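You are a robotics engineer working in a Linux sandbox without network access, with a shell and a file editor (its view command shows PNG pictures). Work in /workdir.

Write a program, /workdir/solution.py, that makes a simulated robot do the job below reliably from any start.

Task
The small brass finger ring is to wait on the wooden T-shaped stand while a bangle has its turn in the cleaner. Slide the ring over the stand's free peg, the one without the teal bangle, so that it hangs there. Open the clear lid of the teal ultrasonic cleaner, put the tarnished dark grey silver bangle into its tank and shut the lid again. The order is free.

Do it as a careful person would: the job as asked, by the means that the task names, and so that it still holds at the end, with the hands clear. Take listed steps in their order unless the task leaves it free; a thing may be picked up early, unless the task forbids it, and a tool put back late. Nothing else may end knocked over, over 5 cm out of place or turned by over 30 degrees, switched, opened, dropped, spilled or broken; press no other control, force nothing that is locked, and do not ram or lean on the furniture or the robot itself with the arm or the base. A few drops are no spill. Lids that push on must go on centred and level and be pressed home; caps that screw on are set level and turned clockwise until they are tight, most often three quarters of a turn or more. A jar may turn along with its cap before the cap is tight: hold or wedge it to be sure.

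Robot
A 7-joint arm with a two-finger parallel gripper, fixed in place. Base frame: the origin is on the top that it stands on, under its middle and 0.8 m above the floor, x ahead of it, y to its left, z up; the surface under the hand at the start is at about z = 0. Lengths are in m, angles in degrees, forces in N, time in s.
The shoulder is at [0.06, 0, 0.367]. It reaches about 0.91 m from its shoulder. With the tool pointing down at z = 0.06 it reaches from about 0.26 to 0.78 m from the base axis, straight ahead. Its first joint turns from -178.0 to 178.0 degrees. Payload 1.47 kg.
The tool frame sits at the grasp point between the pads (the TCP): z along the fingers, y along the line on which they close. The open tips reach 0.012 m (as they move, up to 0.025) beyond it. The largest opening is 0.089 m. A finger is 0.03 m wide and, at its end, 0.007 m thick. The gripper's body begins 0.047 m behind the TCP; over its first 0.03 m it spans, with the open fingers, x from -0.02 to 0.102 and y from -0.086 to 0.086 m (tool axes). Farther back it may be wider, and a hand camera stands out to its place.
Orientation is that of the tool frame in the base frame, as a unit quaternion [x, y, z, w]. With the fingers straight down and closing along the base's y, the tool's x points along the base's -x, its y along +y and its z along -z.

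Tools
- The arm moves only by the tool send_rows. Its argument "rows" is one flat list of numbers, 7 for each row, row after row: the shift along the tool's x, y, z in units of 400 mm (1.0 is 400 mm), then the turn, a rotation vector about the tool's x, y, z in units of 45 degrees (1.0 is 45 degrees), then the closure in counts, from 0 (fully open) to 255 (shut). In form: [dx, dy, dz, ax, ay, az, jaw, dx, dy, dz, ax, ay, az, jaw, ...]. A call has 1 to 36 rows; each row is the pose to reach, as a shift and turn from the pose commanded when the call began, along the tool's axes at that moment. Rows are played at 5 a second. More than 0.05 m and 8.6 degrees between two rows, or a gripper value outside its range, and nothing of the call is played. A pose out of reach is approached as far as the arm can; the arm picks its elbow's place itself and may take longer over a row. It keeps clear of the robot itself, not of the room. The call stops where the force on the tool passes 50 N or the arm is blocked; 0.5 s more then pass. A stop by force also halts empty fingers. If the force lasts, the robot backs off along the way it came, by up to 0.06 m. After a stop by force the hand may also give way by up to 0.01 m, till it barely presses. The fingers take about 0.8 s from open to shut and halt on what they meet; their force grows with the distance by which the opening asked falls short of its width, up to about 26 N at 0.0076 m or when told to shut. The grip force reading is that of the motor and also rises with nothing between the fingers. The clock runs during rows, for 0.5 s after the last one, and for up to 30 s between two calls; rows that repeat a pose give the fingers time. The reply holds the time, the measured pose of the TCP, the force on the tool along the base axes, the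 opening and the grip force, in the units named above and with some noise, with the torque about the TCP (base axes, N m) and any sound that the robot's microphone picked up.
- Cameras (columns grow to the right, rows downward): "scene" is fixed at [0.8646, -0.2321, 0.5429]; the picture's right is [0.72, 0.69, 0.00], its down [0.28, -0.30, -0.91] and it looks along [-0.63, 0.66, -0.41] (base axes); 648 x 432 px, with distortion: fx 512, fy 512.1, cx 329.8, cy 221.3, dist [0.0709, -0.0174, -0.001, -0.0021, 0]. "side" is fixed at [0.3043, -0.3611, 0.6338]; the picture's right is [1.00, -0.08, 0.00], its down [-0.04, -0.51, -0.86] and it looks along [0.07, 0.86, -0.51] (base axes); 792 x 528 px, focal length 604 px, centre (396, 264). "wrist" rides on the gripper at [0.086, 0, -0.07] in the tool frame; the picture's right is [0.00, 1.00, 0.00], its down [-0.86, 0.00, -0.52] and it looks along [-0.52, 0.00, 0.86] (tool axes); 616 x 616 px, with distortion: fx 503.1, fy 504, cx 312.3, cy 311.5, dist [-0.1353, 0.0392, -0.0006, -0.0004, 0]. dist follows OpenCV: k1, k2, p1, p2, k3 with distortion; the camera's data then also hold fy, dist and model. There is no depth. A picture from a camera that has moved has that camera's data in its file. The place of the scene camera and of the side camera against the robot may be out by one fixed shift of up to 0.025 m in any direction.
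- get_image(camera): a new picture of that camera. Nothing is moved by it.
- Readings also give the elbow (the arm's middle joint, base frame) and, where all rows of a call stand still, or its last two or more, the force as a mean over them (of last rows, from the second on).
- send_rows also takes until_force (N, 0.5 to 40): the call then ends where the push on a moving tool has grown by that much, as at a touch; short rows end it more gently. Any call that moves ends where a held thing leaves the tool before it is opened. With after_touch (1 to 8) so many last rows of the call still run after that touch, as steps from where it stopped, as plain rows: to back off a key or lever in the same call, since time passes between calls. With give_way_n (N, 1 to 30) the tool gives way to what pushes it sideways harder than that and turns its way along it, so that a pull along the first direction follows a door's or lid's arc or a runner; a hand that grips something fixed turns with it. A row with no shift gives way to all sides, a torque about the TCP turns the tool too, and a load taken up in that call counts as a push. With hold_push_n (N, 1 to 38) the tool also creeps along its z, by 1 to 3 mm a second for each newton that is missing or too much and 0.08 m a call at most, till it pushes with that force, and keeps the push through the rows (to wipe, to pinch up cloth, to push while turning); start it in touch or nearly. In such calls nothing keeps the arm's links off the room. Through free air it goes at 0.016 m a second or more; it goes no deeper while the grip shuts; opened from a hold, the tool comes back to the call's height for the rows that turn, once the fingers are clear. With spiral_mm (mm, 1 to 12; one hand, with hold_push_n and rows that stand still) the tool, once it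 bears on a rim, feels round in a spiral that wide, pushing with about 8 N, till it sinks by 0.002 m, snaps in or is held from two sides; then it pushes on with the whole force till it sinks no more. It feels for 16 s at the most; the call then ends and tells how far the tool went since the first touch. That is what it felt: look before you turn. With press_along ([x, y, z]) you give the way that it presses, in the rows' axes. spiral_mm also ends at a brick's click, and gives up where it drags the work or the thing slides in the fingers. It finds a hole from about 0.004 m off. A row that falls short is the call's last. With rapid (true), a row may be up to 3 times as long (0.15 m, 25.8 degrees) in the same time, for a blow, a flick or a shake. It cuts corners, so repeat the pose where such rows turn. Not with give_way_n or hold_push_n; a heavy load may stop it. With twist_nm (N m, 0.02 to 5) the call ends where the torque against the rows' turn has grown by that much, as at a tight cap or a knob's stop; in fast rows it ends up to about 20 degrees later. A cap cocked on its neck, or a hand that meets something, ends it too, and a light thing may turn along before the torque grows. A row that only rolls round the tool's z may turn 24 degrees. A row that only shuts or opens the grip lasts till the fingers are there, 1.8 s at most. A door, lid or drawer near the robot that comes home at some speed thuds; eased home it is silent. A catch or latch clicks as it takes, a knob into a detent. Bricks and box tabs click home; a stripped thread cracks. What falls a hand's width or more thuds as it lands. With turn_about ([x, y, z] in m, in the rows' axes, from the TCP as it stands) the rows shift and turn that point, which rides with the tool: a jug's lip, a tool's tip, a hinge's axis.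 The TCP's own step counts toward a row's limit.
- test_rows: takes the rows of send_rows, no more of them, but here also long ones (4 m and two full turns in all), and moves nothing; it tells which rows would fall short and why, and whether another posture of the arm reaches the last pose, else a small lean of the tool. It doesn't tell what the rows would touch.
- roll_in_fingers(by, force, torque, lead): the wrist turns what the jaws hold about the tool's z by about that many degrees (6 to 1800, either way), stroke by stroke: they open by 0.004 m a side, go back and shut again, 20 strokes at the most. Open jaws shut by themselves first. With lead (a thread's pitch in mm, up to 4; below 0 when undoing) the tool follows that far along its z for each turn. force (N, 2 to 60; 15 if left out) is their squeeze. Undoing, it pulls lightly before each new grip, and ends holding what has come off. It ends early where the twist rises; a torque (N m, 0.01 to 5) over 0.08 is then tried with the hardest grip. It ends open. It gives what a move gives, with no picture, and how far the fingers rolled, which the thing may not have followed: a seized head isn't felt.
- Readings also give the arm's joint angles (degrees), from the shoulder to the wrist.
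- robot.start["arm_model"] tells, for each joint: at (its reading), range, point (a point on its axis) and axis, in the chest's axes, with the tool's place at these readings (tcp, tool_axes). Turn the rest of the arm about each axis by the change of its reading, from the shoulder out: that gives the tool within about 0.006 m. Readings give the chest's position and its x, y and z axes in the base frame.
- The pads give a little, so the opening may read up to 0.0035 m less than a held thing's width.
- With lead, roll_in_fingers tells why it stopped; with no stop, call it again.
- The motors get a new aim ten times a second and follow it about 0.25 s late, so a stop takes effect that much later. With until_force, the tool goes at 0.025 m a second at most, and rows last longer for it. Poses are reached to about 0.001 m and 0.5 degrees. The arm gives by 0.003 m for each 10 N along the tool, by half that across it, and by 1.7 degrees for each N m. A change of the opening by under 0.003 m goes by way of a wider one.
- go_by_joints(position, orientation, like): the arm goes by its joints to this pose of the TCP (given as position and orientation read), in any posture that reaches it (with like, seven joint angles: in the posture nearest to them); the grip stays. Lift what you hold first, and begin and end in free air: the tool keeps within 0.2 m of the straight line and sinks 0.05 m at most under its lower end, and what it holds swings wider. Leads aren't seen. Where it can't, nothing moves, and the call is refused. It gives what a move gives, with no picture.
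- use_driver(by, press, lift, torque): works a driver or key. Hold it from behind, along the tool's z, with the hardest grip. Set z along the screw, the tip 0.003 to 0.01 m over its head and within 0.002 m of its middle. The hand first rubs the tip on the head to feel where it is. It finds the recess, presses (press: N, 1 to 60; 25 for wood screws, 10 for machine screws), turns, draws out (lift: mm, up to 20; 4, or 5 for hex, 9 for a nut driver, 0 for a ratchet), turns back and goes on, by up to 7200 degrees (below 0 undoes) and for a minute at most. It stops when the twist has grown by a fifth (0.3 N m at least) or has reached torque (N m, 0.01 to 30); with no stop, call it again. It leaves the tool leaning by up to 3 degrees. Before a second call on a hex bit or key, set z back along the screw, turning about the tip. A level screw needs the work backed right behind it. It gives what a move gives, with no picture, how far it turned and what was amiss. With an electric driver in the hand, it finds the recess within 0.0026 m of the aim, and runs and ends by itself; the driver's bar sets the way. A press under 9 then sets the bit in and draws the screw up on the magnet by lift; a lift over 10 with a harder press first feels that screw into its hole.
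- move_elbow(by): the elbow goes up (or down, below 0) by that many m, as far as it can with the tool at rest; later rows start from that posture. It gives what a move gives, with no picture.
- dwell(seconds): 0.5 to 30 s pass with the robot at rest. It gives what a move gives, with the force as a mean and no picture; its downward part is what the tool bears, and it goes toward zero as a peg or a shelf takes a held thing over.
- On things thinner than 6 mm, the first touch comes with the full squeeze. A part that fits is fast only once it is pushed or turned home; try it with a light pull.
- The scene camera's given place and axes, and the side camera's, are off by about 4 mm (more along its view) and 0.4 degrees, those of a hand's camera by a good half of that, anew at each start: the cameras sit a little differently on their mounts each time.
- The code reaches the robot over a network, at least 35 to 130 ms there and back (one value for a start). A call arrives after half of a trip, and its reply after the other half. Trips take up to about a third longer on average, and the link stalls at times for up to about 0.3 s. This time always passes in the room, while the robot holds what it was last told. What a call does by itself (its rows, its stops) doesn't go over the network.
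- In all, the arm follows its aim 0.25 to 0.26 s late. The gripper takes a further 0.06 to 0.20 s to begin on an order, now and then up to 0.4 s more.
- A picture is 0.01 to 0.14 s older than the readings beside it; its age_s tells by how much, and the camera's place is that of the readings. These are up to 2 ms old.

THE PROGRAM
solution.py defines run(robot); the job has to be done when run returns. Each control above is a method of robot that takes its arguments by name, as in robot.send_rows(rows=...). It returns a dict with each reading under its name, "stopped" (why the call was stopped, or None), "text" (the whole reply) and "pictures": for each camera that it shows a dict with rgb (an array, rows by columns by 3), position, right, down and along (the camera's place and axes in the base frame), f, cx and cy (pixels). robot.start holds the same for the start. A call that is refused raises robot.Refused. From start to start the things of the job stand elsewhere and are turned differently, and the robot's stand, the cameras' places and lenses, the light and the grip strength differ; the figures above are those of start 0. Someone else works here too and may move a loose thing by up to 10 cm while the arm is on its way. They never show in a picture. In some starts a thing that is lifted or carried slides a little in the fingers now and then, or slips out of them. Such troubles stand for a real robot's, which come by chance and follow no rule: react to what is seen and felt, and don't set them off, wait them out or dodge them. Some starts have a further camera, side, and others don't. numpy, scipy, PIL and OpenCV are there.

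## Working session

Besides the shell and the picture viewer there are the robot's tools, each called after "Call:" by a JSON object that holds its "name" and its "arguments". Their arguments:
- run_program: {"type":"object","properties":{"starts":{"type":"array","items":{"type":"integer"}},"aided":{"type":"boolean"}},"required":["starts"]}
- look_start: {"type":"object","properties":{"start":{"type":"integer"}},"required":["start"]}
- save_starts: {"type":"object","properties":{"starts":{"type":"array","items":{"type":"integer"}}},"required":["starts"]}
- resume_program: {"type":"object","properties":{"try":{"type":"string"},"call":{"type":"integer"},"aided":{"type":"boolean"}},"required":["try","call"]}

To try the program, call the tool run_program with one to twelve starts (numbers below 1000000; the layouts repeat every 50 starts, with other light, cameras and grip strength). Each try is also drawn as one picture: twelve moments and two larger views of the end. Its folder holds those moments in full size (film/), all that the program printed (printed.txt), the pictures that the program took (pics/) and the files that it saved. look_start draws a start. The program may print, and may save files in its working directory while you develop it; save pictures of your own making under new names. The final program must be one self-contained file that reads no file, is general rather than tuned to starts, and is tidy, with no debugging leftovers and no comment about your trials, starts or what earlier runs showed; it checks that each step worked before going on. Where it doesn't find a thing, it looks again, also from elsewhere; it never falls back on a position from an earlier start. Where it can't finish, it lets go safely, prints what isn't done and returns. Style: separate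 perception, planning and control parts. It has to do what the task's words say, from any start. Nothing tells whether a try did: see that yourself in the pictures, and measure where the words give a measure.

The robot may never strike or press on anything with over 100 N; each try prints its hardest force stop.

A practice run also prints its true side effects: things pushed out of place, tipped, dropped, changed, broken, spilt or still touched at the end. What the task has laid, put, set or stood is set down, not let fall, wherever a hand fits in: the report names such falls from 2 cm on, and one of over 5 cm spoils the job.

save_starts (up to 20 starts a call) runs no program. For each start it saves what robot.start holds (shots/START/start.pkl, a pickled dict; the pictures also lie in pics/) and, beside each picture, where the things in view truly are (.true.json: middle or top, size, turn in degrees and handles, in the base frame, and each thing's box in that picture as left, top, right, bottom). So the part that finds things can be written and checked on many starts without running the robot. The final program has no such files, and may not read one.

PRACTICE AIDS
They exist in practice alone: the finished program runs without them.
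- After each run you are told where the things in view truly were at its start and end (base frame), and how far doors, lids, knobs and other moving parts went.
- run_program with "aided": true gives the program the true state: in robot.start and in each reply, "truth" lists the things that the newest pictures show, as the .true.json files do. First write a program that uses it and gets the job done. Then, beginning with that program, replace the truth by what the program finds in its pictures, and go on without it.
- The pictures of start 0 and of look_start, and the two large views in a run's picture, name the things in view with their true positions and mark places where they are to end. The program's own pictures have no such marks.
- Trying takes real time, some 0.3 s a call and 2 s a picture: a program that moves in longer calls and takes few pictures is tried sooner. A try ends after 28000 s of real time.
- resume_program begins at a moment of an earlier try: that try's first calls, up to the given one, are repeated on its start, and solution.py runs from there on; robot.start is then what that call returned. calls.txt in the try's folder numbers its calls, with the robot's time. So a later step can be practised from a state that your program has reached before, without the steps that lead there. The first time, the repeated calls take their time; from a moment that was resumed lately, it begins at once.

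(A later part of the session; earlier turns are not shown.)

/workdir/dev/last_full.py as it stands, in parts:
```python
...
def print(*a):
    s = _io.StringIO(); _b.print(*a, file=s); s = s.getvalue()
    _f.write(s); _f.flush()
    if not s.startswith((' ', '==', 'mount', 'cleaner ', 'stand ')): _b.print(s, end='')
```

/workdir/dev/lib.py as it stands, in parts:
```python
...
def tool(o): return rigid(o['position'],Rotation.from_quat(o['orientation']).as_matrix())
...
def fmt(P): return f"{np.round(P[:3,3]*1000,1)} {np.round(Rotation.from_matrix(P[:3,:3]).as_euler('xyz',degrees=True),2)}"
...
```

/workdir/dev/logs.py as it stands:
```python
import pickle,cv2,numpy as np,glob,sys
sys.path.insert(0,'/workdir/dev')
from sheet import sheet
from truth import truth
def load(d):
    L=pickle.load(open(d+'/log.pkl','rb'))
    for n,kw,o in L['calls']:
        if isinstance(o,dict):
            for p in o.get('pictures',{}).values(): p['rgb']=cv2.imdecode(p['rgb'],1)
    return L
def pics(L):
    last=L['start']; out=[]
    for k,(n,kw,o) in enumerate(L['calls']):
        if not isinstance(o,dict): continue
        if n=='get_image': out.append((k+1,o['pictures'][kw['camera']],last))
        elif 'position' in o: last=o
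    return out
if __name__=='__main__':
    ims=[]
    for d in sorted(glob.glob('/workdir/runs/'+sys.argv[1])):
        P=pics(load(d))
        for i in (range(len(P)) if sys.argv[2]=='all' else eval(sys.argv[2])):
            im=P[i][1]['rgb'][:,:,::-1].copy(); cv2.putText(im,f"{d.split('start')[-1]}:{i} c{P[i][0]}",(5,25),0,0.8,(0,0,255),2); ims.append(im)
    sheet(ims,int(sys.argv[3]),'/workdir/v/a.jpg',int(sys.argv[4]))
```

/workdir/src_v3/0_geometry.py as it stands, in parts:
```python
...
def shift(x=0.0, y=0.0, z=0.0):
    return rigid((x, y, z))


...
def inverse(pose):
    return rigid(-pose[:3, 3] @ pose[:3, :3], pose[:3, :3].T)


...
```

Call:
{"name": "run_program", "arguments": {"starts": [3,8,9,11]}}

```text
start 3: the program ran to its end; ended at 374 s after 183 calls; force stops 0; side effects: none; picture: runs/028_start3/film.png
truly, at the start (base frame, m): grimy brass ring middle [0.575, 0.049, 0.002], turned 104.0 degrees; right peg of the stand top [0.397, 0.43, 0.215], turned 0.0 degrees; cleaner's lid middle [0.51, 0.358, 0.095], turned to -0.0 degrees (shut 0.0, open 100.0); grimy silver bangle middle [0.502, -0.023, 0.002], turned -99.0 degrees; cleaner's tank top [0.51, 0.36, 0.035], turned 0.0 degrees; enamelled bangle middle [0.293, 0.444, 0.191], turned 0.0 degrees; display stand middle [0.343, 0.44, 0.114], turned 0.0 degrees; amber resin bead middle [0.194, 0.436, 0.012], turned 0.0 degrees; whole cowrie shell middle [0.209, 0.403, 0.005], turned -89.0 degrees; ground-open cowrie shell middle [0.202, 0.383, 0.006], turned -30.0 degrees; ground-open cowrie shell middle [0.191, 0.404, 0.005], turned -96.0 degrees; pliers handle middle [0.166, 0.447, 0.01], turned to -0.0 degrees (shut 0.0, open 26.0); spiral bead middle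 [0.161, 0.394, 0.006], turned -3.0 degrees; spiral bead earring middle [0.149, 0.392, 0.006], turned 0.0 degrees; head pin middle [0.181, 0.391, 0.001], turned 0.0 degrees; small wooden bead middle [0.194, 0.354, 0.003], turned -8.0 degrees
truly, at the end (base frame, m): grimy brass ring middle [0.398, 0.431, 0.208], turned 180.0 degrees; right peg of the stand top [0.398, 0.43, 0.215], turned 0.0 degrees; cleaner's lid middle [0.511, 0.434, 0.16], turned to 100.0 degrees (shut 0.0, open 100.0); grimy silver bangle middle [0.502, -0.023, 0.002], turned -99.0 degrees; enamelled bangle middle [0.293, 0.444, 0.191], turned 0.0 degrees; display stand middle [0.343, 0.44, 0.114], turned 0.0 degrees; cleaner's time key middle [0.469, 0.279, 0.035], slid to -0.0 (shut 0.0, open 0.002); small glass bead middle [0.266, 0.332, 0.002], turned -21.0 degrees; small glass bead middle [0.256, 0.353, 0.002], turned -83.0 degrees; ear wire middle [0.245, 0.304, 0.001], turned -127.0 degrees; jump ring middle [0.245, 0.33, 0.0], turned 137.0 degrees; ultrasonic cleaner middle [0.51, 0.34, 0.046], turned -1.0 degrees; small wooden bead middle [0.245, 0.392, 0.002], turned -152.0 degrees; beaded ball middle [0.204, 0.26, 0.011], turned 32.0 degrees; ear wire middle [0.209, 0.326, 0.001], turned 0.0 degrees; earring hook middle [0.206, 0.307, 0.002], turned to -0.0 degrees (shut -100.0, open 100.0)
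truly, parts that move: cleaner's lid turns from 0 (shut) to 100 (open) degrees: -0 at the start, -0 to 100 on the way, 100 at the end; pliers handle turns from 0 (shut) to 26 (open) degrees: -0 at the start, -0 to -0 on the way, -0 at the end; cleaner's time key slides from 0 (shut) to 2 (open) mm: -0 at the start, -0 to -0 on the way, -0 at the end; cleaner's start key slides from 0 (shut) to 2 (open) mm: -0 at the start, -0 to -0 on the way, -0 at the end; earring hook turns from -100 (shut) to 100 (open) degrees: -0 at the start, -0 to -0 on the way, -0 at the end; UV lamp's start key slides from 0 (shut) to 2 (open) mm: -0 at the start, -0 to -0 on the way, -0 at the end; UV lamp's drawer slides from 0 (shut) to 85 (open) mm: 0 at the start, 0 to 0 on the way, 0 at the end; polisher's switch turns from -10 (shut) to 10 (open) degrees: -10 at the start, -10 to -10 on the way, -10 at the end
let go at [-50.3  -8.8 138.8] [-179.8    0.   -90.1]
check_hold: the ring slipped out of the fingers
result True

start 8: the program ran to its end; ended at 321 s after 148 calls; force stops 0; side effects: none; picture: runs/028_start8/film.png
truly, at the start (base frame, m): grimy brass ring middle [0.439, 0.167, 0.002], turned 11.0 degrees; right peg of the stand top [0.397, 0.43, 0.215], turned 0.0 degrees; cleaner's lid middle [0.51, 0.358, 0.095], turned to -0.0 degrees (shut 0.0, open 100.0); grimy silver bangle middle [0.589, 0.096, 0.002], turned 92.0 degrees; cleaner's tank top [0.51, 0.36, 0.035], turned 0.0 degrees; enamelled bangle middle [0.293, 0.444, 0.191], turned 0.0 degrees; abalone shell middle [0.104, 0.457, 0.008], turned 0.0 degrees; engraved barrel bead middle [0.114, 0.356, 0.006], turned -65.0 degrees; spiral bead earring middle [0.149, 0.392,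 0.006], turned 0.0 degrees; wire hoop middle [0.072, 0.412, 0.004], turned 62.0 degrees; brooch needle middle [0.12, 0.383, 0.002], turned to -0.0 degrees (shut 0.0, open 120.0); wire hoop middle [0.073, 0.413, 0.003], turned 80.0 degrees; brooch needle middle [0.13, 0.408, 0.002], turned to -0.0 degrees (shut 0.0, open 120.0); spiral bead middle [0.161, 0.394, 0.006], turned -3.0 degrees; wire hoop middle [0.072, 0.411, 0.002], turned 65.0 degrees; pliers handle middle [0.166, 0.447, 0.01], turned to -0.0 degrees (shut 0.0, open 26.0)
truly, at the end (base frame, m): grimy brass ring middle [0.399, 0.392, 0.011], turned 30.0 degrees; right peg of the stand top [0.397, 0.43, 0.215], turned 0.0 degrees; cleaner's lid middle [0.51, 0.433, 0.161], turned to 97.9 degrees (shut 0.0, open 100.0); grimy silver bangle middle [0.589, 0.096, 0.002], turned 92.0 degrees; cleaner's tank top [0.51, 0.36, 0.035], turned 0.0 degrees; enamelled bangle middle [0.293, 0.444, 0.19], turned 0.0 degrees; display stand middle [0.343, 0.44, 0.114], turned 0.0 degrees; cleaner's time key middle [0.47, 0.28, 0.035], slid to -0.0 (shut 0.0, open 0.002); small glass bead middle [0.266, 0.332, 0.002], turned -21.0 degrees; small glass bead middle [0.256, 0.353, 0.002], turned -83.0 degrees; jump ring middle [0.245, 0.33, 0.0], turned 137.0 degrees; ultrasonic cleaner middle [0.51, 0.341, 0.046], turned 0.0 degrees; small wooden bead middle [0.245, 0.392, 0.002], turned -152.0 degrees; beaded ball middle [0.204, 0.26, 0.011], turned 32.0 degrees; ear wire middle [0.209, 0.326, 0.001], turned 0.0 degrees; earring hook middle [0.206, 0.307, 0.002], turned to -0.0 degrees (shut -100.0, open 100.0)
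truly, parts that move: cleaner's lid turns from 0 (shut) to 100 (open) degrees: -0 at the start, -0 to 97.9 on the way, 97.9 at the end; brooch needle turns from 0 (shut) to 120 (open) degrees: -0 at the start, -0 to -0 on the way, -0 at the end; brooch needle turns from 0 (shut) to 120 (open) degrees: -0 at the start, -0 to -0 on the way, -0 at the end; pliers handle turns from 0 (shut) to 26 (open) degrees: -0 at the start, -0 to -0 on the way, -0 at the end; cleaner's time key slides from 0 (shut) to 2 (open) mm: -0 at the start, -0 to -0 on the way, -0 at the end; cleaner's start key slides from 0 (shut) to 2 (open) mm: -0 at the start, -0 to -0 on the way, -0 at the end; earring hook turns from -100 (shut) to 100 (open) degrees: -0 at the start, -0 to -0 on the way, -0 at the end; UV lamp's start key slides from 0 (shut) to 2 (open) mm: -0 at the start, -0 to -0 on the way, -0 at the end
let go at [-112.2   22.4  224.3] [175.7  70.2 -94. ]
check_hold: the ring slipped out of the fingers
hang_ring: the ring lies where the hand cannot get at it
hang_ring: the ring lies where the hand cannot get at it
hang_ring: the ring lies where the hand cannot get at it
result False

start 9: the program ran to its end; ended at 133 s after 67 calls; force stops 0; side effects: none; picture: runs/028_start9/film.png
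truly, at the start (base frame, m): grimy brass ring middle [0.726, 0.233, 0.002], turned 82.0 degrees; right peg of the stand top [0.497, 0.43, 0.215], turned 0.0 degrees; cleaner's lid middle [0.61, 0.358, 0.095], turned to -0.0 degrees (shut 0.0, open 100.0); grimy silver bangle middle [0.682, 0.13, 0.002], turned -161.0 degrees; cleaner's tank top [0.61, 0.36, 0.035], turned 0.0 degrees; ear wire middle [0.461, 0.125, 0.001], turned 64.0 degrees; findings dish middle [0.39, 0.16, 0.014], turned 0.0 degrees
truly, at the end (base frame, m): grimy brass ring middle [0.494, 0.328, 0.002], turned 82.0 degrees; right peg of the stand top [0.497, 0.43, 0.215], turned 0.0 degrees; cleaner's lid middle [0.61, 0.433, 0.161], turned to 98.3 degrees (shut 0.0, open 100.0); grimy silver bangle middle [0.682, 0.13, 0.002], turned -161.0 degrees; cleaner's tank top [0.61, 0.36, 0.035], turned 0.0 degrees; cleaner's time key middle [0.57, 0.28, 0.035], slid to -0.0 (shut 0.0, open 0.002); display stand middle [0.443, 0.44, 0.114], turned 0.0 degrees; ultrasonic cleaner middle [0.61, 0.341, 0.046], turned 0.0 degrees; enamelled bangle middle [0.393, 0.444, 0.191], turned 0.0 degrees; small glass bead middle [0.366, 0.332, 0.002], turned -21.0 degrees; small glass bead middle [0.356, 0.353, 0.002], turned -83.0 degrees; cleaner's start key middle [0.65, 0.28, 0.035], slid to -0.0 (shut 0.0, open 0.002); small wooden bead middle [0.345, 0.392, 0.002], turned -152.0 degrees; ear wire middle [0.339, 0.407, 0.001], turned -129.0 degrees; ground-open cowrie shell middle [0.302, 0.383, 0.006], turned -30.0 degrees; whole cowrie shell middle [0.309, 0.403, 0.005], turned -89.0 degrees
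truly, parts that move: cleaner's lid turns from 0 (shut) to 100 (open) degrees: -0 at the start, -0 to 98.3 on the way, 98.3 at the end; cleaner's time key slides from 0 (shut) to 2 (open) mm: -0 at the start, -0 to -0 on the way, -0 at the end; threaded glass bead turns from -152 (shut) to 168 (open) degrees: -0 at the start, -0 to -0 on the way, -0 at the end; earring hook turns from -100 (shut) to 100 (open) degrees: -0 at the start, -0 to -0 on the way, -0 at the end; cleaner's start key slides from 0 (shut) to 2 (open) mm: -0 at the start, -0 to -0 on the way, -0 at the end; UV lamp's start key slides from 0 (shut) to 2 (open) mm: -0 at the start, -0 to -0 on the way, -0 at the end; UV lamp's drawer slides from 0 (shut) to 85 (open) mm: 0 at the start, 0 to 0 on the way, 0 at the end; polisher's switch turns from -10 (shut) to 10 (open) degrees: -10 at the start, -10 to -10 on the way, -10 at the end
move: stopped in row 5: the held thing left the tool; the commanded pose is now the measured one
Traceback (most recent call last):
  File "solution.py", line 1697, in run
    try: _run(p)
         ~~~~^^^
  File "solution.py", line 1664, in run
    job.take_ring_deeply()
    ~~~~~~~~~~~~~~~~~~~~^^
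  File "solution.py", line 1536, in take_ring_deeply
    raise Trouble('the ring has not got to the rim')
<run_path>.Trouble: the ring has not got to the rim

start 11: the program ran to its end; ended at 298 s after 153 calls; force stops 0; side effects: none; picture: runs/028_start11/film.png
truly, at the start (base frame, m): grimy brass ring middle [0.604, 0.231, 0.002], turned -176.0 degrees; right peg of the stand top [0.497, 0.43, 0.215], turned 0.0 degrees; cleaner's lid middle [0.61, 0.358, 0.095], turned to -0.0 degrees (shut 0.0, open 100.0); grimy silver bangle middle [0.452, 0.26, 0.002], turned 110.0 degrees; enamelled bangle middle [0.393, 0.444, 0.191], turned 0.0 degrees
truly, at the end (base frame, m): grimy brass ring middle [0.497, 0.43, 0.208], turned 0.0 degrees; right peg of the stand top [0.498, 0.43, 0.215], turned 0.0 degrees; cleaner's lid middle [0.61, 0.433, 0.161], turned to 98.4 degrees (shut 0.0, open 100.0); grimy silver bangle middle [0.452, 0.26, 0.002], turned 110.0 degrees; enamelled bangle middle [0.393, 0.444, 0.191], turned 0.0 degrees; display stand middle [0.443, 0.44, 0.114], turned 0.0 degrees; cleaner's time key middle [0.57, 0.28, 0.035], slid to -0.0 (shut 0.0, open 0.002); small glass bead middle [0.366, 0.332, 0.002], turned -21.0 degrees; small glass bead middle [0.356, 0.353, 0.002], turned -83.0 degrees; ear wire middle [0.345, 0.304, 0.001], turned -127.0 degrees; jump ring middle [0.345, 0.33, 0.0], turned 137.0 degrees; ultrasonic cleaner middle [0.61, 0.341, 0.046], turned 0.0 degrees; small wooden bead middle [0.345, 0.392, 0.002], turned -152.0 degrees; beaded ball middle [0.304, 0.26, 0.011], turned 32.0 degrees; ear wire middle [0.309, 0.326, 0.001], turned 0.0 degrees; earring hook middle [0.306, 0.307,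 0.002], turned to -0.0 degrees (shut -100.0, open 100.0)
truly, parts that move: cleaner's lid turns from 0 (shut) to 100 (open) degrees: -0 at the start, -0 to 98.4 on the way, 98.4 at the end; pliers handle turns from 0 (shut) to 26 (open) degrees: -0 at the start, -0 to -0 on the way, -0 at the end; threaded glass bead turns from -152 (shut) to 168 (open) degrees: -0 at the start, -0 to -0 on the way, -0 at the end; earring hook turns from -100 (shut) to 100 (open) degrees: -0 at the start, -0 to -0 on the way, -0 at the end; cleaner's time key slides from 0 (shut) to 2 (open) mm: -0 at the start, -0 to -0 on the way, -0 at the end; cleaner's start key slides from 0 (shut) to 2 (open) mm: -0 at the start, -0 to -0 on the way, -0 at the end; UV lamp's start key slides from 0 (shut) to 2 (open) mm: -0 at the start, -0 to -0 on the way, -0 at the end; UV lamp's drawer slides from 0 (shut) to 85 (open) mm: 0 at the start, 0 to 0 on the way, 0 at the end
let go at [-110.4   28.6  227.3] [175.5  70.  -94.1]
check_hold: the ring slipped out of the fingers
result True
```

```bash
cd /workdir && for s in 3 8 11; do sed -n '/let go/,$p' runs/028_start$s/dev.txt | grep  "reach\|touch\|gripped\|low\|:\|loose" | cut -c1-150 | head -24; echo; done; python - <<'E'
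import sys; sys.path.insert(0,'/workdir/dev')
from lib import *
L=load('/workdir/runs/028_start3')
for k,(n,kw,o) in list(enumerate(L['calls']))[80:165]:
    if n=='send_rows' and o['position'][2]<0.2: print(k+1,{a:b for a,b in kw.items() if a!='rows'},fmt(inverse(shift(0.51,0.36))@tool(o)),o['wrist_force'],o['finger_gap'],(o['stopped'] or '')[:50])
E
```

```text
check_hold: the ring slipped out of the fingers
    reach None cost inf
    reach None cost inf
    reach None cost inf
    reach ('[467.7 355.7  62.3] [155.5  10.9 -98.7]', array([ 0.017, -0.011,  0.   ])) cost 0.63
    drag touch [0.6 0.2 1.4]
    reach None cost inf
    reach None cost inf
    reach ('[473.2 352.1  62.3] [155.5  10.9 -91.2]', array([0.017, 0.011, 0.   ])) cost 0.76
    drag touch [-0.4  0.2  1.7]
    reach None cost inf
    reach ('[480.8 344.5  62.7] [ 167.7  -11.7 -106.2]', array([0.02 , 0.004, 0.   ])) cost 0.72
    drag touch [0.3 0.5 1.9]
    reach (270, 0, 0.0325, 0.024, True) cost 0.65
    touch [-0.1 -0.2 -0.8] growth 0.0004
    gripped 0.0237 9.7 [-0.1 -0.3 -1.2]
      low 0 (0.1, 0.9) 19 room -0.027 doubt 382
      low 0 (0, 0.5) 19 room -0.027 doubt 382
      low 0 (0.5, 1) 19 room -0.027 doubt 382
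      low -360.0 (0.1, 0.9) 19 room -0.052 doubt 376
      low -360.0 (0, 0.5) 19 room -0.027 doubt 386
      low -360.0 (0.5, 1) 19 room -0.027 doubt 345
    rim touch [-0.5 -0.5 -1.7] 0.0237 10.0

check_hold: the ring slipped out of the fingers
    loose ring [401.7 401.8  14.6] [11.1  7.3 -2.3] support 0.72 192 mismatch 0.07
    reach None cost inf
    reach None cost inf
    reach None cost inf
    reach None cost inf
    reach None cost inf
    reach None cost inf
hang_ring: the ring lies where the hand cannot get at it
    reach None cost inf
    reach ('[393.  394.1  44.3] [-162.4   46.6 -110.7]', array([-0.021, -0.032,  0.   ])) cost 4.67
    drag touch [ 0.2  0.2 -0.1]
    reach None cost inf
    reach None cost inf
    reach None cost inf
    reach None cost inf
    reach None cost inf
hang_ring: the ring lies where the hand cannot get at it
    reach None cost inf
    reach None cost inf
    reach None cost inf
    reach None cost inf
hang_ring: the ring lies where the hand cannot get at it

check_hold: the ring slipped out of the fingers
    reach (30, 50, 0.0325, 0.024, False) cost 6.43
    touch [0.4 0.1 0.6] growth 0.0004
    gripped 0.0236 12.3 [0.4 0.4 0.1]
      low 0 (0.1, 0.9) 7 room 0.018 doubt 9
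    reach (315, 0, 0.0325, 0.024, True) cost 0.23
    touch [ 0.1 -0.5  0.2] growth 0.0004
    gripped 0.0241 15.0 [-0.8 -0.6 -0.1]
      low 0 (0.1, 0.9) 7 room 0.013 doubt 0
    rim touch [-0.3 -1.3  0.1] 0.0241 14.1

90 {'until_force': 4} [-38.2  -6.8  72.5] [155.47  11.09 -98.75] [-0.3, 1.1, 0.5] 0.0002 
91 {'until_force': 2} [-41.7  -4.1  63.7] [155.63  11.11 -98.74] [-0.5, -0.7, 0.1] 0.0002 stopped in row 8: the force on the tool changed by
92 {'until_force': 8} [-32.6  -9.8  64.7] [155.77  10.92 -98.43] [1.0, 1.5, 2.9] 0.0002 stopped in row 6: the force on the tool changed by
93 {} [-33.5 -10.   73.5] [155.63  11.11 -98.74] [-0.3, -0.6, -1.2] 0.0002 
94 {} [-37.6  -6.9  79.6] [155.63  11.11 -98.74] [-0.2, 0.5, 0.8] 0.0002 
95 {} [  2.1 -32.1 167.3] [155.46  10.92 -98.8 ] [-0.3, -0.8, 1.2] 0.0002 
96 {} [  2.  -32.1 167.1] [155.46  10.92 -98.8 ] [0.5, -0.8, -0.3] 0.0888 
108 {'until_force': 4} [-32.  -10.5  72.7] [155.61  11.22 -91.1 ] [-0.1, 0.0, 0.5] 0.0 
109 {'until_force': 2} [-37.2  -7.7  64. ] [155.61  11.22 -91.1 ] [0.6, -0.4, 0.1] 0.0 stopped in row 8: the force on the tool changed by
110 {'until_force': 8} [-20.2   2.6  65. ] [155.45  11.22 -91.12] [-1.9, -0.7, 2.4] 0.0 
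111 {} [-19.5   2.3  74.3] [155.19  10.96 -91.17] [0.4, -0.5, -0.9] 0.0 
112 {} [-31.5 -10.3  79.9] [155.19  10.96 -91.17] [0.2, -0.7, 0.8] 0.0 
113 {} [ 12.3 -28.5 167.2] [155.45  10.71 -91.17] [0.8, -1.1, 0.1] 0.0 
114 {} [ 12.3 -28.2 167.6] [155.7   10.61 -91.21] [-0.2, 0.4, -0.1] 0.0887 
126 {'until_force': 4} [-26.4 -13.8  73.9] [ 167.65  -11.66 -106.25] [-0.4, -0.3, 0.3] 0.0 
127 {'until_force': 2} [-28.9 -15.   64.6] [ 167.72  -11.57 -106.26] [-0.6, -0.6, 1.3] 0.0 stopped in row 8: the force on the tool changed by
128 {'until_force': 8} [-10.1 -10.8  66.3] [ 167.62  -11.63 -105.92] [-2.6, 0.3, 3.9] 0.0 
129 {} [-10.3 -11.7  76.3] [ 167.73  -11.73 -106.18] [0.8, 0.2, 0.3] 0.0 
130 {} [-25.6 -14.4  81.9] [ 167.73  -11.73 -106.18] [0.2, 1.4, -0.6] 0.0 
131 {} [ -1.3  -1.2 168.6] [ 167.71  -11.57 -106.19] [-0.3, -0.2, -0.4] 0.0 
132 {} [ -1.3  -1.1 168.1] [ 167.73  -11.73 -106.18] [0.3, 0.0, -0.1] 0.0892 
143 {} [-15.7  -4.1 164.4] [179.84   0.   -89.84] [-0.3, 0.4, -0.1] 0.033 
144 {'until_force': 5} [-15.9  -4.2 109.6] [179.84   0.   -90.  ] [-0.1, 0.0, 0.0] 0.033 
147 {'until_force': 5} [-16.   -4.4  69.9] [179.84   0.   -90.  ] [-0.3, -0.5, 0.6] 0.033 
150 {'until_force': 3} [-15.6  -4.2  60.7] [179.84   0.   -90.  ] [0.7, 0.7, 0.5] 0.033 stopped in row 7: the force on the tool changed by
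151 {} [-15.5  -4.2  61.1] [-180.    0.  -90.] [0.1, 0.0, 0.9] 0.0237 
152 {} [-16.7  -4.6  90.4] [179.84   0.   -90.  ] [0.5, -0.7, -0.2] 0.0237 
153 {} [-16.5  -3.6 164.5] [179.84   0.   -90.  ] [0.0, 0.4, -0.4] 0.0237 
156 {} [-77.5 -23.6 119.5] [179.84   0.   -90.  ] [0.1, 0.2, 0.4] 0.0237 
157 {'until_force': 2} [-77.5 -23.3 116.4] [179.84   0.   -90.  ] [0.9, -1.1, -0.4] 0.0237 stopped in row 2: the force on the tool changed by
158 {} [-77.5 -23.3 116.4] [179.84   0.   -90.  ] [0.6, 0.3, -0.2] 0.0279 
159 {'until_force': 4} [-76.2 -22.7 105.1] [179.84   0.   -90.  ] [0.8, 1.3, 0.3] 0.0279 
160 {} [-76.2 -22.8 105.1] [179.84   0.   -90.  ] [-0.2, 0.0, 0.6] 0.0229 
161 {} [-76.5 -22.7 132.6] [179.84   0.   -90.  ] [0.4, -0.5, -0.1] 0.0229 
```

```bash
cd /workdir && ls && cat dev/build.sh && wc -l src/*.py && cat dev/hook.py
```

```text
__pycache__
dev
pics
runs
shots
solution.py
src
src_v1
src_v2
src_v3
start0
tab.py
v
#!/bin/bash
# dev build: sources + logging wrapper
cd /workdir
cat src/[0-5]_*.py > solution.py
cat >> solution.py <<'P'


def fmt(P): return f"{np.round(P[:3,3]*1000,1)} {np.round(Rotation.from_matrix(P[:3,:3]).as_euler('xyz',degrees=True),1)}"
np.set_printoptions(suppress=True, linewidth=200)
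P
[ -n "$1" ] && cat "$1" >> solution.py
cat dev/hook.py >> solution.py
python -m py_compile solution.py
  115 src/0_geometry.py
  155 src/1_models.py
  404 src/2_perception.py
  429 src/3_planning.py
   94 src/4_control.py
  453 src/5_task.py
 1650 total


# ---- development wrapper: logs every call and reply
import pickle as _pickle, traceback as _tb
class _Proxy:
    def __init__(s, robot):
        s._r = robot; s.start = robot.start; s.Refused = robot.Refused; s.calls = []
    def __getattr__(s, name):
        def call(**kw):
            try: out = getattr(s._r, name)(**kw)
            except s._r.Refused as e:
                s.calls.append((name, kw, ('refused', str(e)))); print('   [refused]', name, str(e)[:200]); raise
            keep = dict(out)
            keep['pictures'] = {c: dict(p, rgb=cv2.imencode('.png', p['rgb'])[1]) for c, p in out.get('pictures', {}).items()}
            s.calls.append((name, kw, keep))
            if out.get('stopped') and 'as much as was asked' not in out['stopped']: print('   [stop]', len(s.calls), name, out['stopped'][:150])
            return out
        return call
_run = run
def run(robot):
    p = _Proxy(robot)
    try: _run(p)
    except Exception: print(_tb.format_exc()[-700:])
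    _pickle.dump(dict(start=robot.start, calls=p.calls), open('log.pkl', 'wb'))
import builtins as _b, io as _io, time as _time
_f = open('dev.txt', 'w')
def print(*a):
    s = _io.StringIO(); _b.print(*a, file=s); s = s.getvalue()
    _f.write(s); _f.flush()
    if not s.startswith((' ', '==', 'mount', 'cleaner ', 'stand ')): _b.print(s, end='')
```

```bash
cd /workdir && cat src/0_geometry.py src/1_models.py
```

```text
"""Put a bangle into an ultrasonic cleaner and hang a ring on a T-shaped stand.

Lengths are in m and poses are 4x4 matrices. The cleaner and the stand each have a frame
with its origin on the table under their middle, x to their right and y to their back.
"""
import collections
import functools
import itertools

import cv2
import numpy as np
from scipy.spatial.transform import Rotation


class Trouble(Exception):
    """A step did not work out."""


# ------------------------------------------------------------------------------ geometry

def unit(v):
    v = np.asarray(v, float)
    return v / (np.linalg.norm(v, axis=-1, keepdims=True) + 1e-12)


def rigid(position=(0, 0, 0), rotation=np.eye(3)):
    pose = np.eye(4)
    pose[:3, :3], pose[:3, 3] = rotation, position
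    return pose


def shift(x=0.0, y=0.0, z=0.0):
    return rigid((x, y, z))


def turn(axis, degrees):
    return rigid(rotation=Rotation.from_euler(axis, degrees, degrees=True).as_matrix())


def twist(vector):
    """Pose from a shift and a rotation vector."""
    return rigid(vector[:3], cv2.Rodrigues(np.array(vector[3:], float))[0])


def untwist(pose):
    return np.r_[pose[:3, 3], Rotation.from_matrix(pose[:3, :3]).as_rotvec()]


def inverse(pose):
    return rigid(-pose[:3, 3] @ pose[:3, :3], pose[:3, :3].T)


def apply(pose, points):
    return np.asarray(points) @ pose[:3, :3].T + pose[:3, 3]


def separation(a, b):
    """Distance and angle in degrees between two poses."""
    step = untwist(inverse(a) @ b)
    return np.linalg.norm(step[:3]), np.degrees(np.linalg.norm(step[3:]))


def blend(a, b, share):
    """The pose at a share of the straight way from one pose to another."""
    return a @ twist(untwist(inverse(a) @ b) * share)


def heading(vector):
    return np.degrees(np.arctan2(vector[1], vector[0]))


def wrap(degrees):
    return (degrees + 180) % 360 - 180


def circle(count):
    angles = (np.arange(count) + 0.5) * 2 * np.pi / count
    return np.c_[np.cos(angles), np.sin(angles), np.zeros(count)]


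def lattice(box, step):
    """Points that fill a box (x0, x1, y0, y1, z0, z1), corners included."""
    ticks = [np.linspace(a, b, int(np.ceil((b - a) / step)) + 1) for a, b in np.reshape(box, (3, 2))]
    return np.stack(np.meshgrid(*ticks), -1).reshape(-1, 3)


def corners(box):
    return lattice(box, 100)


def box_distance(points, box, rounding=0.0):
    """Signed distance of points from a box whose upright edges may be rounded."""
    def joined(parts):
        return np.linalg.norm(np.maximum(parts, 0), axis=-1) + np.minimum(parts.max(-1), 0)

    low, high = np.reshape(box, (3, 2)).T
    outside = np.maximum(low - points, points - high)
    return joined(np.stack([joined(outside[..., :2] + rounding) - rounding, outside[..., 2]], -1))


def boxes_distance(points, boxes):
    return np.min([box_distance(points, box) for box in boxes], 0)


def pinhole(points):
    return points[..., :2] / np.maximum(points[..., 2:], 1e-3)


def in_polygon(points, polygon):
    """Which points lie in a convex polygon with anticlockwise corners."""
    side, offset = np.roll(polygon, -1, 0) - polygon, points[:, None] - polygon
    return (side[:, 0] * offset[..., 1] > side[:, 1] * offset[..., 0]).all(1)


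DOWN = turn('x', 180)


# -------------------------------------------------------------------------------- models

class Solid:
    """Convex parts, given by their corners, that stand out from their ground in a tone."""

    def __init__(self, tone, *parts):
        self.tone, self.parts = tone, parts

    def outline(self, camera):
        """Points of the silhouette seen from a camera pose, and points just outside them."""
        to_camera = inverse(camera)
        hulls = []
        for part in self.parts:
            flat = pinhole(apply(to_camera, part)).astype(np.float32)
            order = cv2.convexHull(flat, returnPoints=False)[:, 0]
            hulls.append((part[order], flat[order]))
        points, beyond = [np.zeros((0, 3))], [np.zeros((0, 3))]
        for hull, flat in hulls:
            marks = np.r_[0, np.cumsum(np.linalg.norm(np.roll(flat, -1, 0) - flat, axis=1))]
            spots = np.arange(0.004, min(marks[-1], 6), 0.008)
            side = np.searchsorted(marks, spots) - 1
            along = (np.roll(hull, -1, 0) - hull)[side]
            edge = hull[side] + along * ((spots - marks[side]) / np.diff(marks)[side])[:, None]
            outside = edge + 1e-4 * unit(np.cross(along, edge - camera[:3, 3]))
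            for _, other in hulls:
                if other is not flat:
                    free = ~in_polygon(pinhole(apply(to_camera, outside)), other)
                    edge, outside = edge[free], outside[free]
            points.append(edge)
            beyond.append(outside)
        return np.vstack(points), np.vstack(beyond)


class Hoop:
    """A ring of round wire about the z axis, with its yellowness and ruddiness."""

    tone = 'tint'

    def __init__(self, name, radius, wire, colour, colour_slack):
        self.name, self.radius, self.wire = name, radius, wire
        self.colour, self.colour_slack = colour, colour_slack
        self.width = 2 * (radius + wire)

    def outline(self, camera):
        spokes = circle(48)
        core = spokes * self.radius
        across = unit(np.cross(np.cross([0, 0, 1], spokes), core - camera[:3, 3]))
        core, across = np.r_[core, core], np.r_[across, -across]
        return core + across * self.wire, core + across * (self.wire + 1e-4)


def rod(start, end, radius):
    """Corners of a rod that lies across the x axis."""
    start, end = np.array(start), np.array(end)
    rim = radius * circle(12)[:, :2] @ [[1, 0, 0], np.cross(unit(end - start), [1, 0, 0])]
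    return np.r_[start + rim, end + rim]


def tank_edge(margin):
    """The edge of the tank's opening, widened by a margin."""
    spokes = circle(64)
    return np.sign(spokes) * abs(spokes) ** 0.417 * [0.074 + margin, 0.051 + margin, 0] + [0, 0, 0.092]


RING = Hoop('ring', 0.010, 0.002, (0.12, 0.07), (0.085, 0.08))
BANGLE = Hoop('bangle', 0.032, 0.002, (0.015, 0.002), (0.045, 0.03))

TANK_FLOOR = 0.035
RIM_SPOT = np.array([0.0775, -0.022, 0.092])  # on the flat top of a side wall
HINGE = shift(0, 0.064, 0.095)
LID_OPEN = 98
TAB = Solid('light', corners([-0.018, 0.018, -0.076, -0.059, 0.0935, 0.097]))
CLEANER = [Solid('red', tank_edge(0)), Solid('dark', corners([-0.018, 0.018, -0.089, -0.071, 0.0345, 0.0345]))]
CLEANER_PATTERN = [('teal', 0.092, [(tank_edge(0.005), 1), (tank_edge(-0.008), -0.5), (tank_edge(-0.02), -0.5)])]


def cleaner_distance(points):
    """Signed distance from the cleaner's hollow body, its panel, its hinges and the wall behind it."""
    body = box_distance(points, [-0.087, 0.087, -0.063, 0.063, -1, 0.092], 0.028)
    tank = box_distance(points, [-0.072, 0.072, -0.049, 0.049, TANK_FLOOR, 1], 0.03)
    others = [[-0.054, 0.054, -0.099, -0.06, 0, 0.038], [-0.052, 0.052, 0.055, 0.07, 0.08, 0.1], [-2, 2, 0.215, 2, 0, 2]]
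    return np.minimum(np.maximum(body, -tank), boxes_distance(points, others))


def lid_distance(points):
    return np.minimum(box_distance(points, [-0.087, 0.087, -0.063, 0.063, 0.092, 0.098], 0.028),
                      box_distance(points, [-0.018, 0.018, -0.076, -0.059, 0.093, 0.098]))


PEG_X = 0.052
PEG = np.array([[0, 0.014, 0.212], [0, -0.0292, 0.212], [0, -0.0375, 0.218]])  # root, bend, tip
STAND_BOXES = [[-0.0745, 0.0745, -0.042, 0.042, 0, 0.015], [-0.0095, 0.0095, 0.016, 0.031, 0.015, 0.2],
               [-0.0745, 0.0745, 0.014, 0.033, 0.2, 0.2235]]
STAND = [Solid('warm', *map(corners, STAND_BOXES),
               *[rod(PEG[k] + [x, 0, 0], PEG[k + 1] + [x, 0, 0], 0.003) for x in (-PEG_X, PEG_X) for k in (0, 1)])]
STAND_PATTERN = [('wood', 0.015, [(lattice([-0.07, 0.07, -0.038, 0.038, 0, 0], 0.008), 0.5),
                                  (lattice([-0.08, 0.08, -0.05, -0.05, 0, 0], 0.004), -0.25),
                                  (lattice([-0.083, -0.083, -0.04, 0.04, 0, 0], 0.004), -0.125),
                                  (lattice([0.083, 0.083, -0.04, 0.04, 0, 0], 0.004), -0.125)]),
                 ('wood', 0.2235, [(lattice([-0.07, 0.07, 0.018, 0.029, 0, 0], 0.004), 0.5),
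                                   (lattice([-0.08, 0.08, 0.044, 0.044, 0, 0], 0.004), -0.25)])]


def stand_distance(points, free_peg):
    """Signed distance from the stand with a bangle on each peg that is not known to be free."""
    pegs = [[x - half, x + half, -0.041, 0.014, bottom, 0.226] for x in (-PEG_X, PEG_X)
            for half, bottom in [(0.013, 0.193) if x == free_peg else (0.036, 0.15)]]
    return boxes_distance(points, STAND_BOXES + pegs)


WIDE_OPEN = 0.0889


def fingertip(gap):
    """How far the fingertips reach beyond the TCP at an opening."""
    return np.sqrt(0.055 ** 2 - ((gap - 0.018) / 2) ** 2) - 0.0299


def fingers(gap):
    """Pads, plates and ribs of both fingers in the tool frame."""
    parts = []
    for half, inner, outer, end, rounding in ((0.0148, 0.0002, 0.003, 0.00095, 0.003),
                                              (0.01615, 0.002, 0.0071, 0.00025, 0.0035),
                                              (0.008, 0.004, 0.0134, 0.0126, 0.001)):
        arc = circle(16)[:4, :2] * rounding + [half - rounding, -end - rounding]
        profile = np.r_[arc, [[half, -0.039]]]
        plate = np.array([(side * x, y + gap / 2, z + fingertip(gap))
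                          for x, z in profile for side in (-1, 1) for y in (inner, outer)])
        parts += [plate, plate * [1, -1, 1]]
    return Solid('dark', *parts)


def hand_boxes(gap):
    """Boxes in the tool frame round the fingers, their linkage, the body, the camera and the wrist."""
    y, z = gap / 2, fingertip(gap)
    half = [[-0.0162, 0.0162, y, y + 0.0071, z - 0.039, z],
            [-0.009, 0.009, y, y + 0.0134, z - 0.045, z - 0.0126],
            [-0.019, 0.019, y, y + 0.02, z - 0.052, z - 0.038],
            [-0.019, 0.019, y, y + 0.035, z - 0.066, z - 0.05],
            [-0.02, 0.02, 0, max(y + 0.042, 0.052), -0.09, z - 0.064]]
    mirrored = [[x0, x1, -y1, -y0, z0, z1] for x0, x1, y0, y1, z0, z1 in half]
    body = [[-0.032, 0.032, -0.05, 0.05, -0.135, -0.08], [-0.052, -0.02, -0.022, 0.022, -0.12, -0.077],
            [-0.012, 0.012, -0.056, 0.056, -0.165, -0.135], [0.03, 0.102, -0.018, 0.018, -0.14, -0.05]]
    wrist = [[-x, x, -y, y, -0.29, -0.11] for x, y in ((0.04, 0.018), (0.031, 0.031), (0.018, 0.04))]
    return half + mirrored + body + wrist


@functools.lru_cache(maxsize=32)
def hand_points(gap):
    """Points all over the hand in the tool frame, closest together on the fingers."""
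    boxes = hand_boxes(gap)
    points = np.vstack([lattice(box, 0.005 if box[5] > -0.02 else 0.015) for box in boxes])
    return points[boxes_distance(points, boxes) > -0.002]
```

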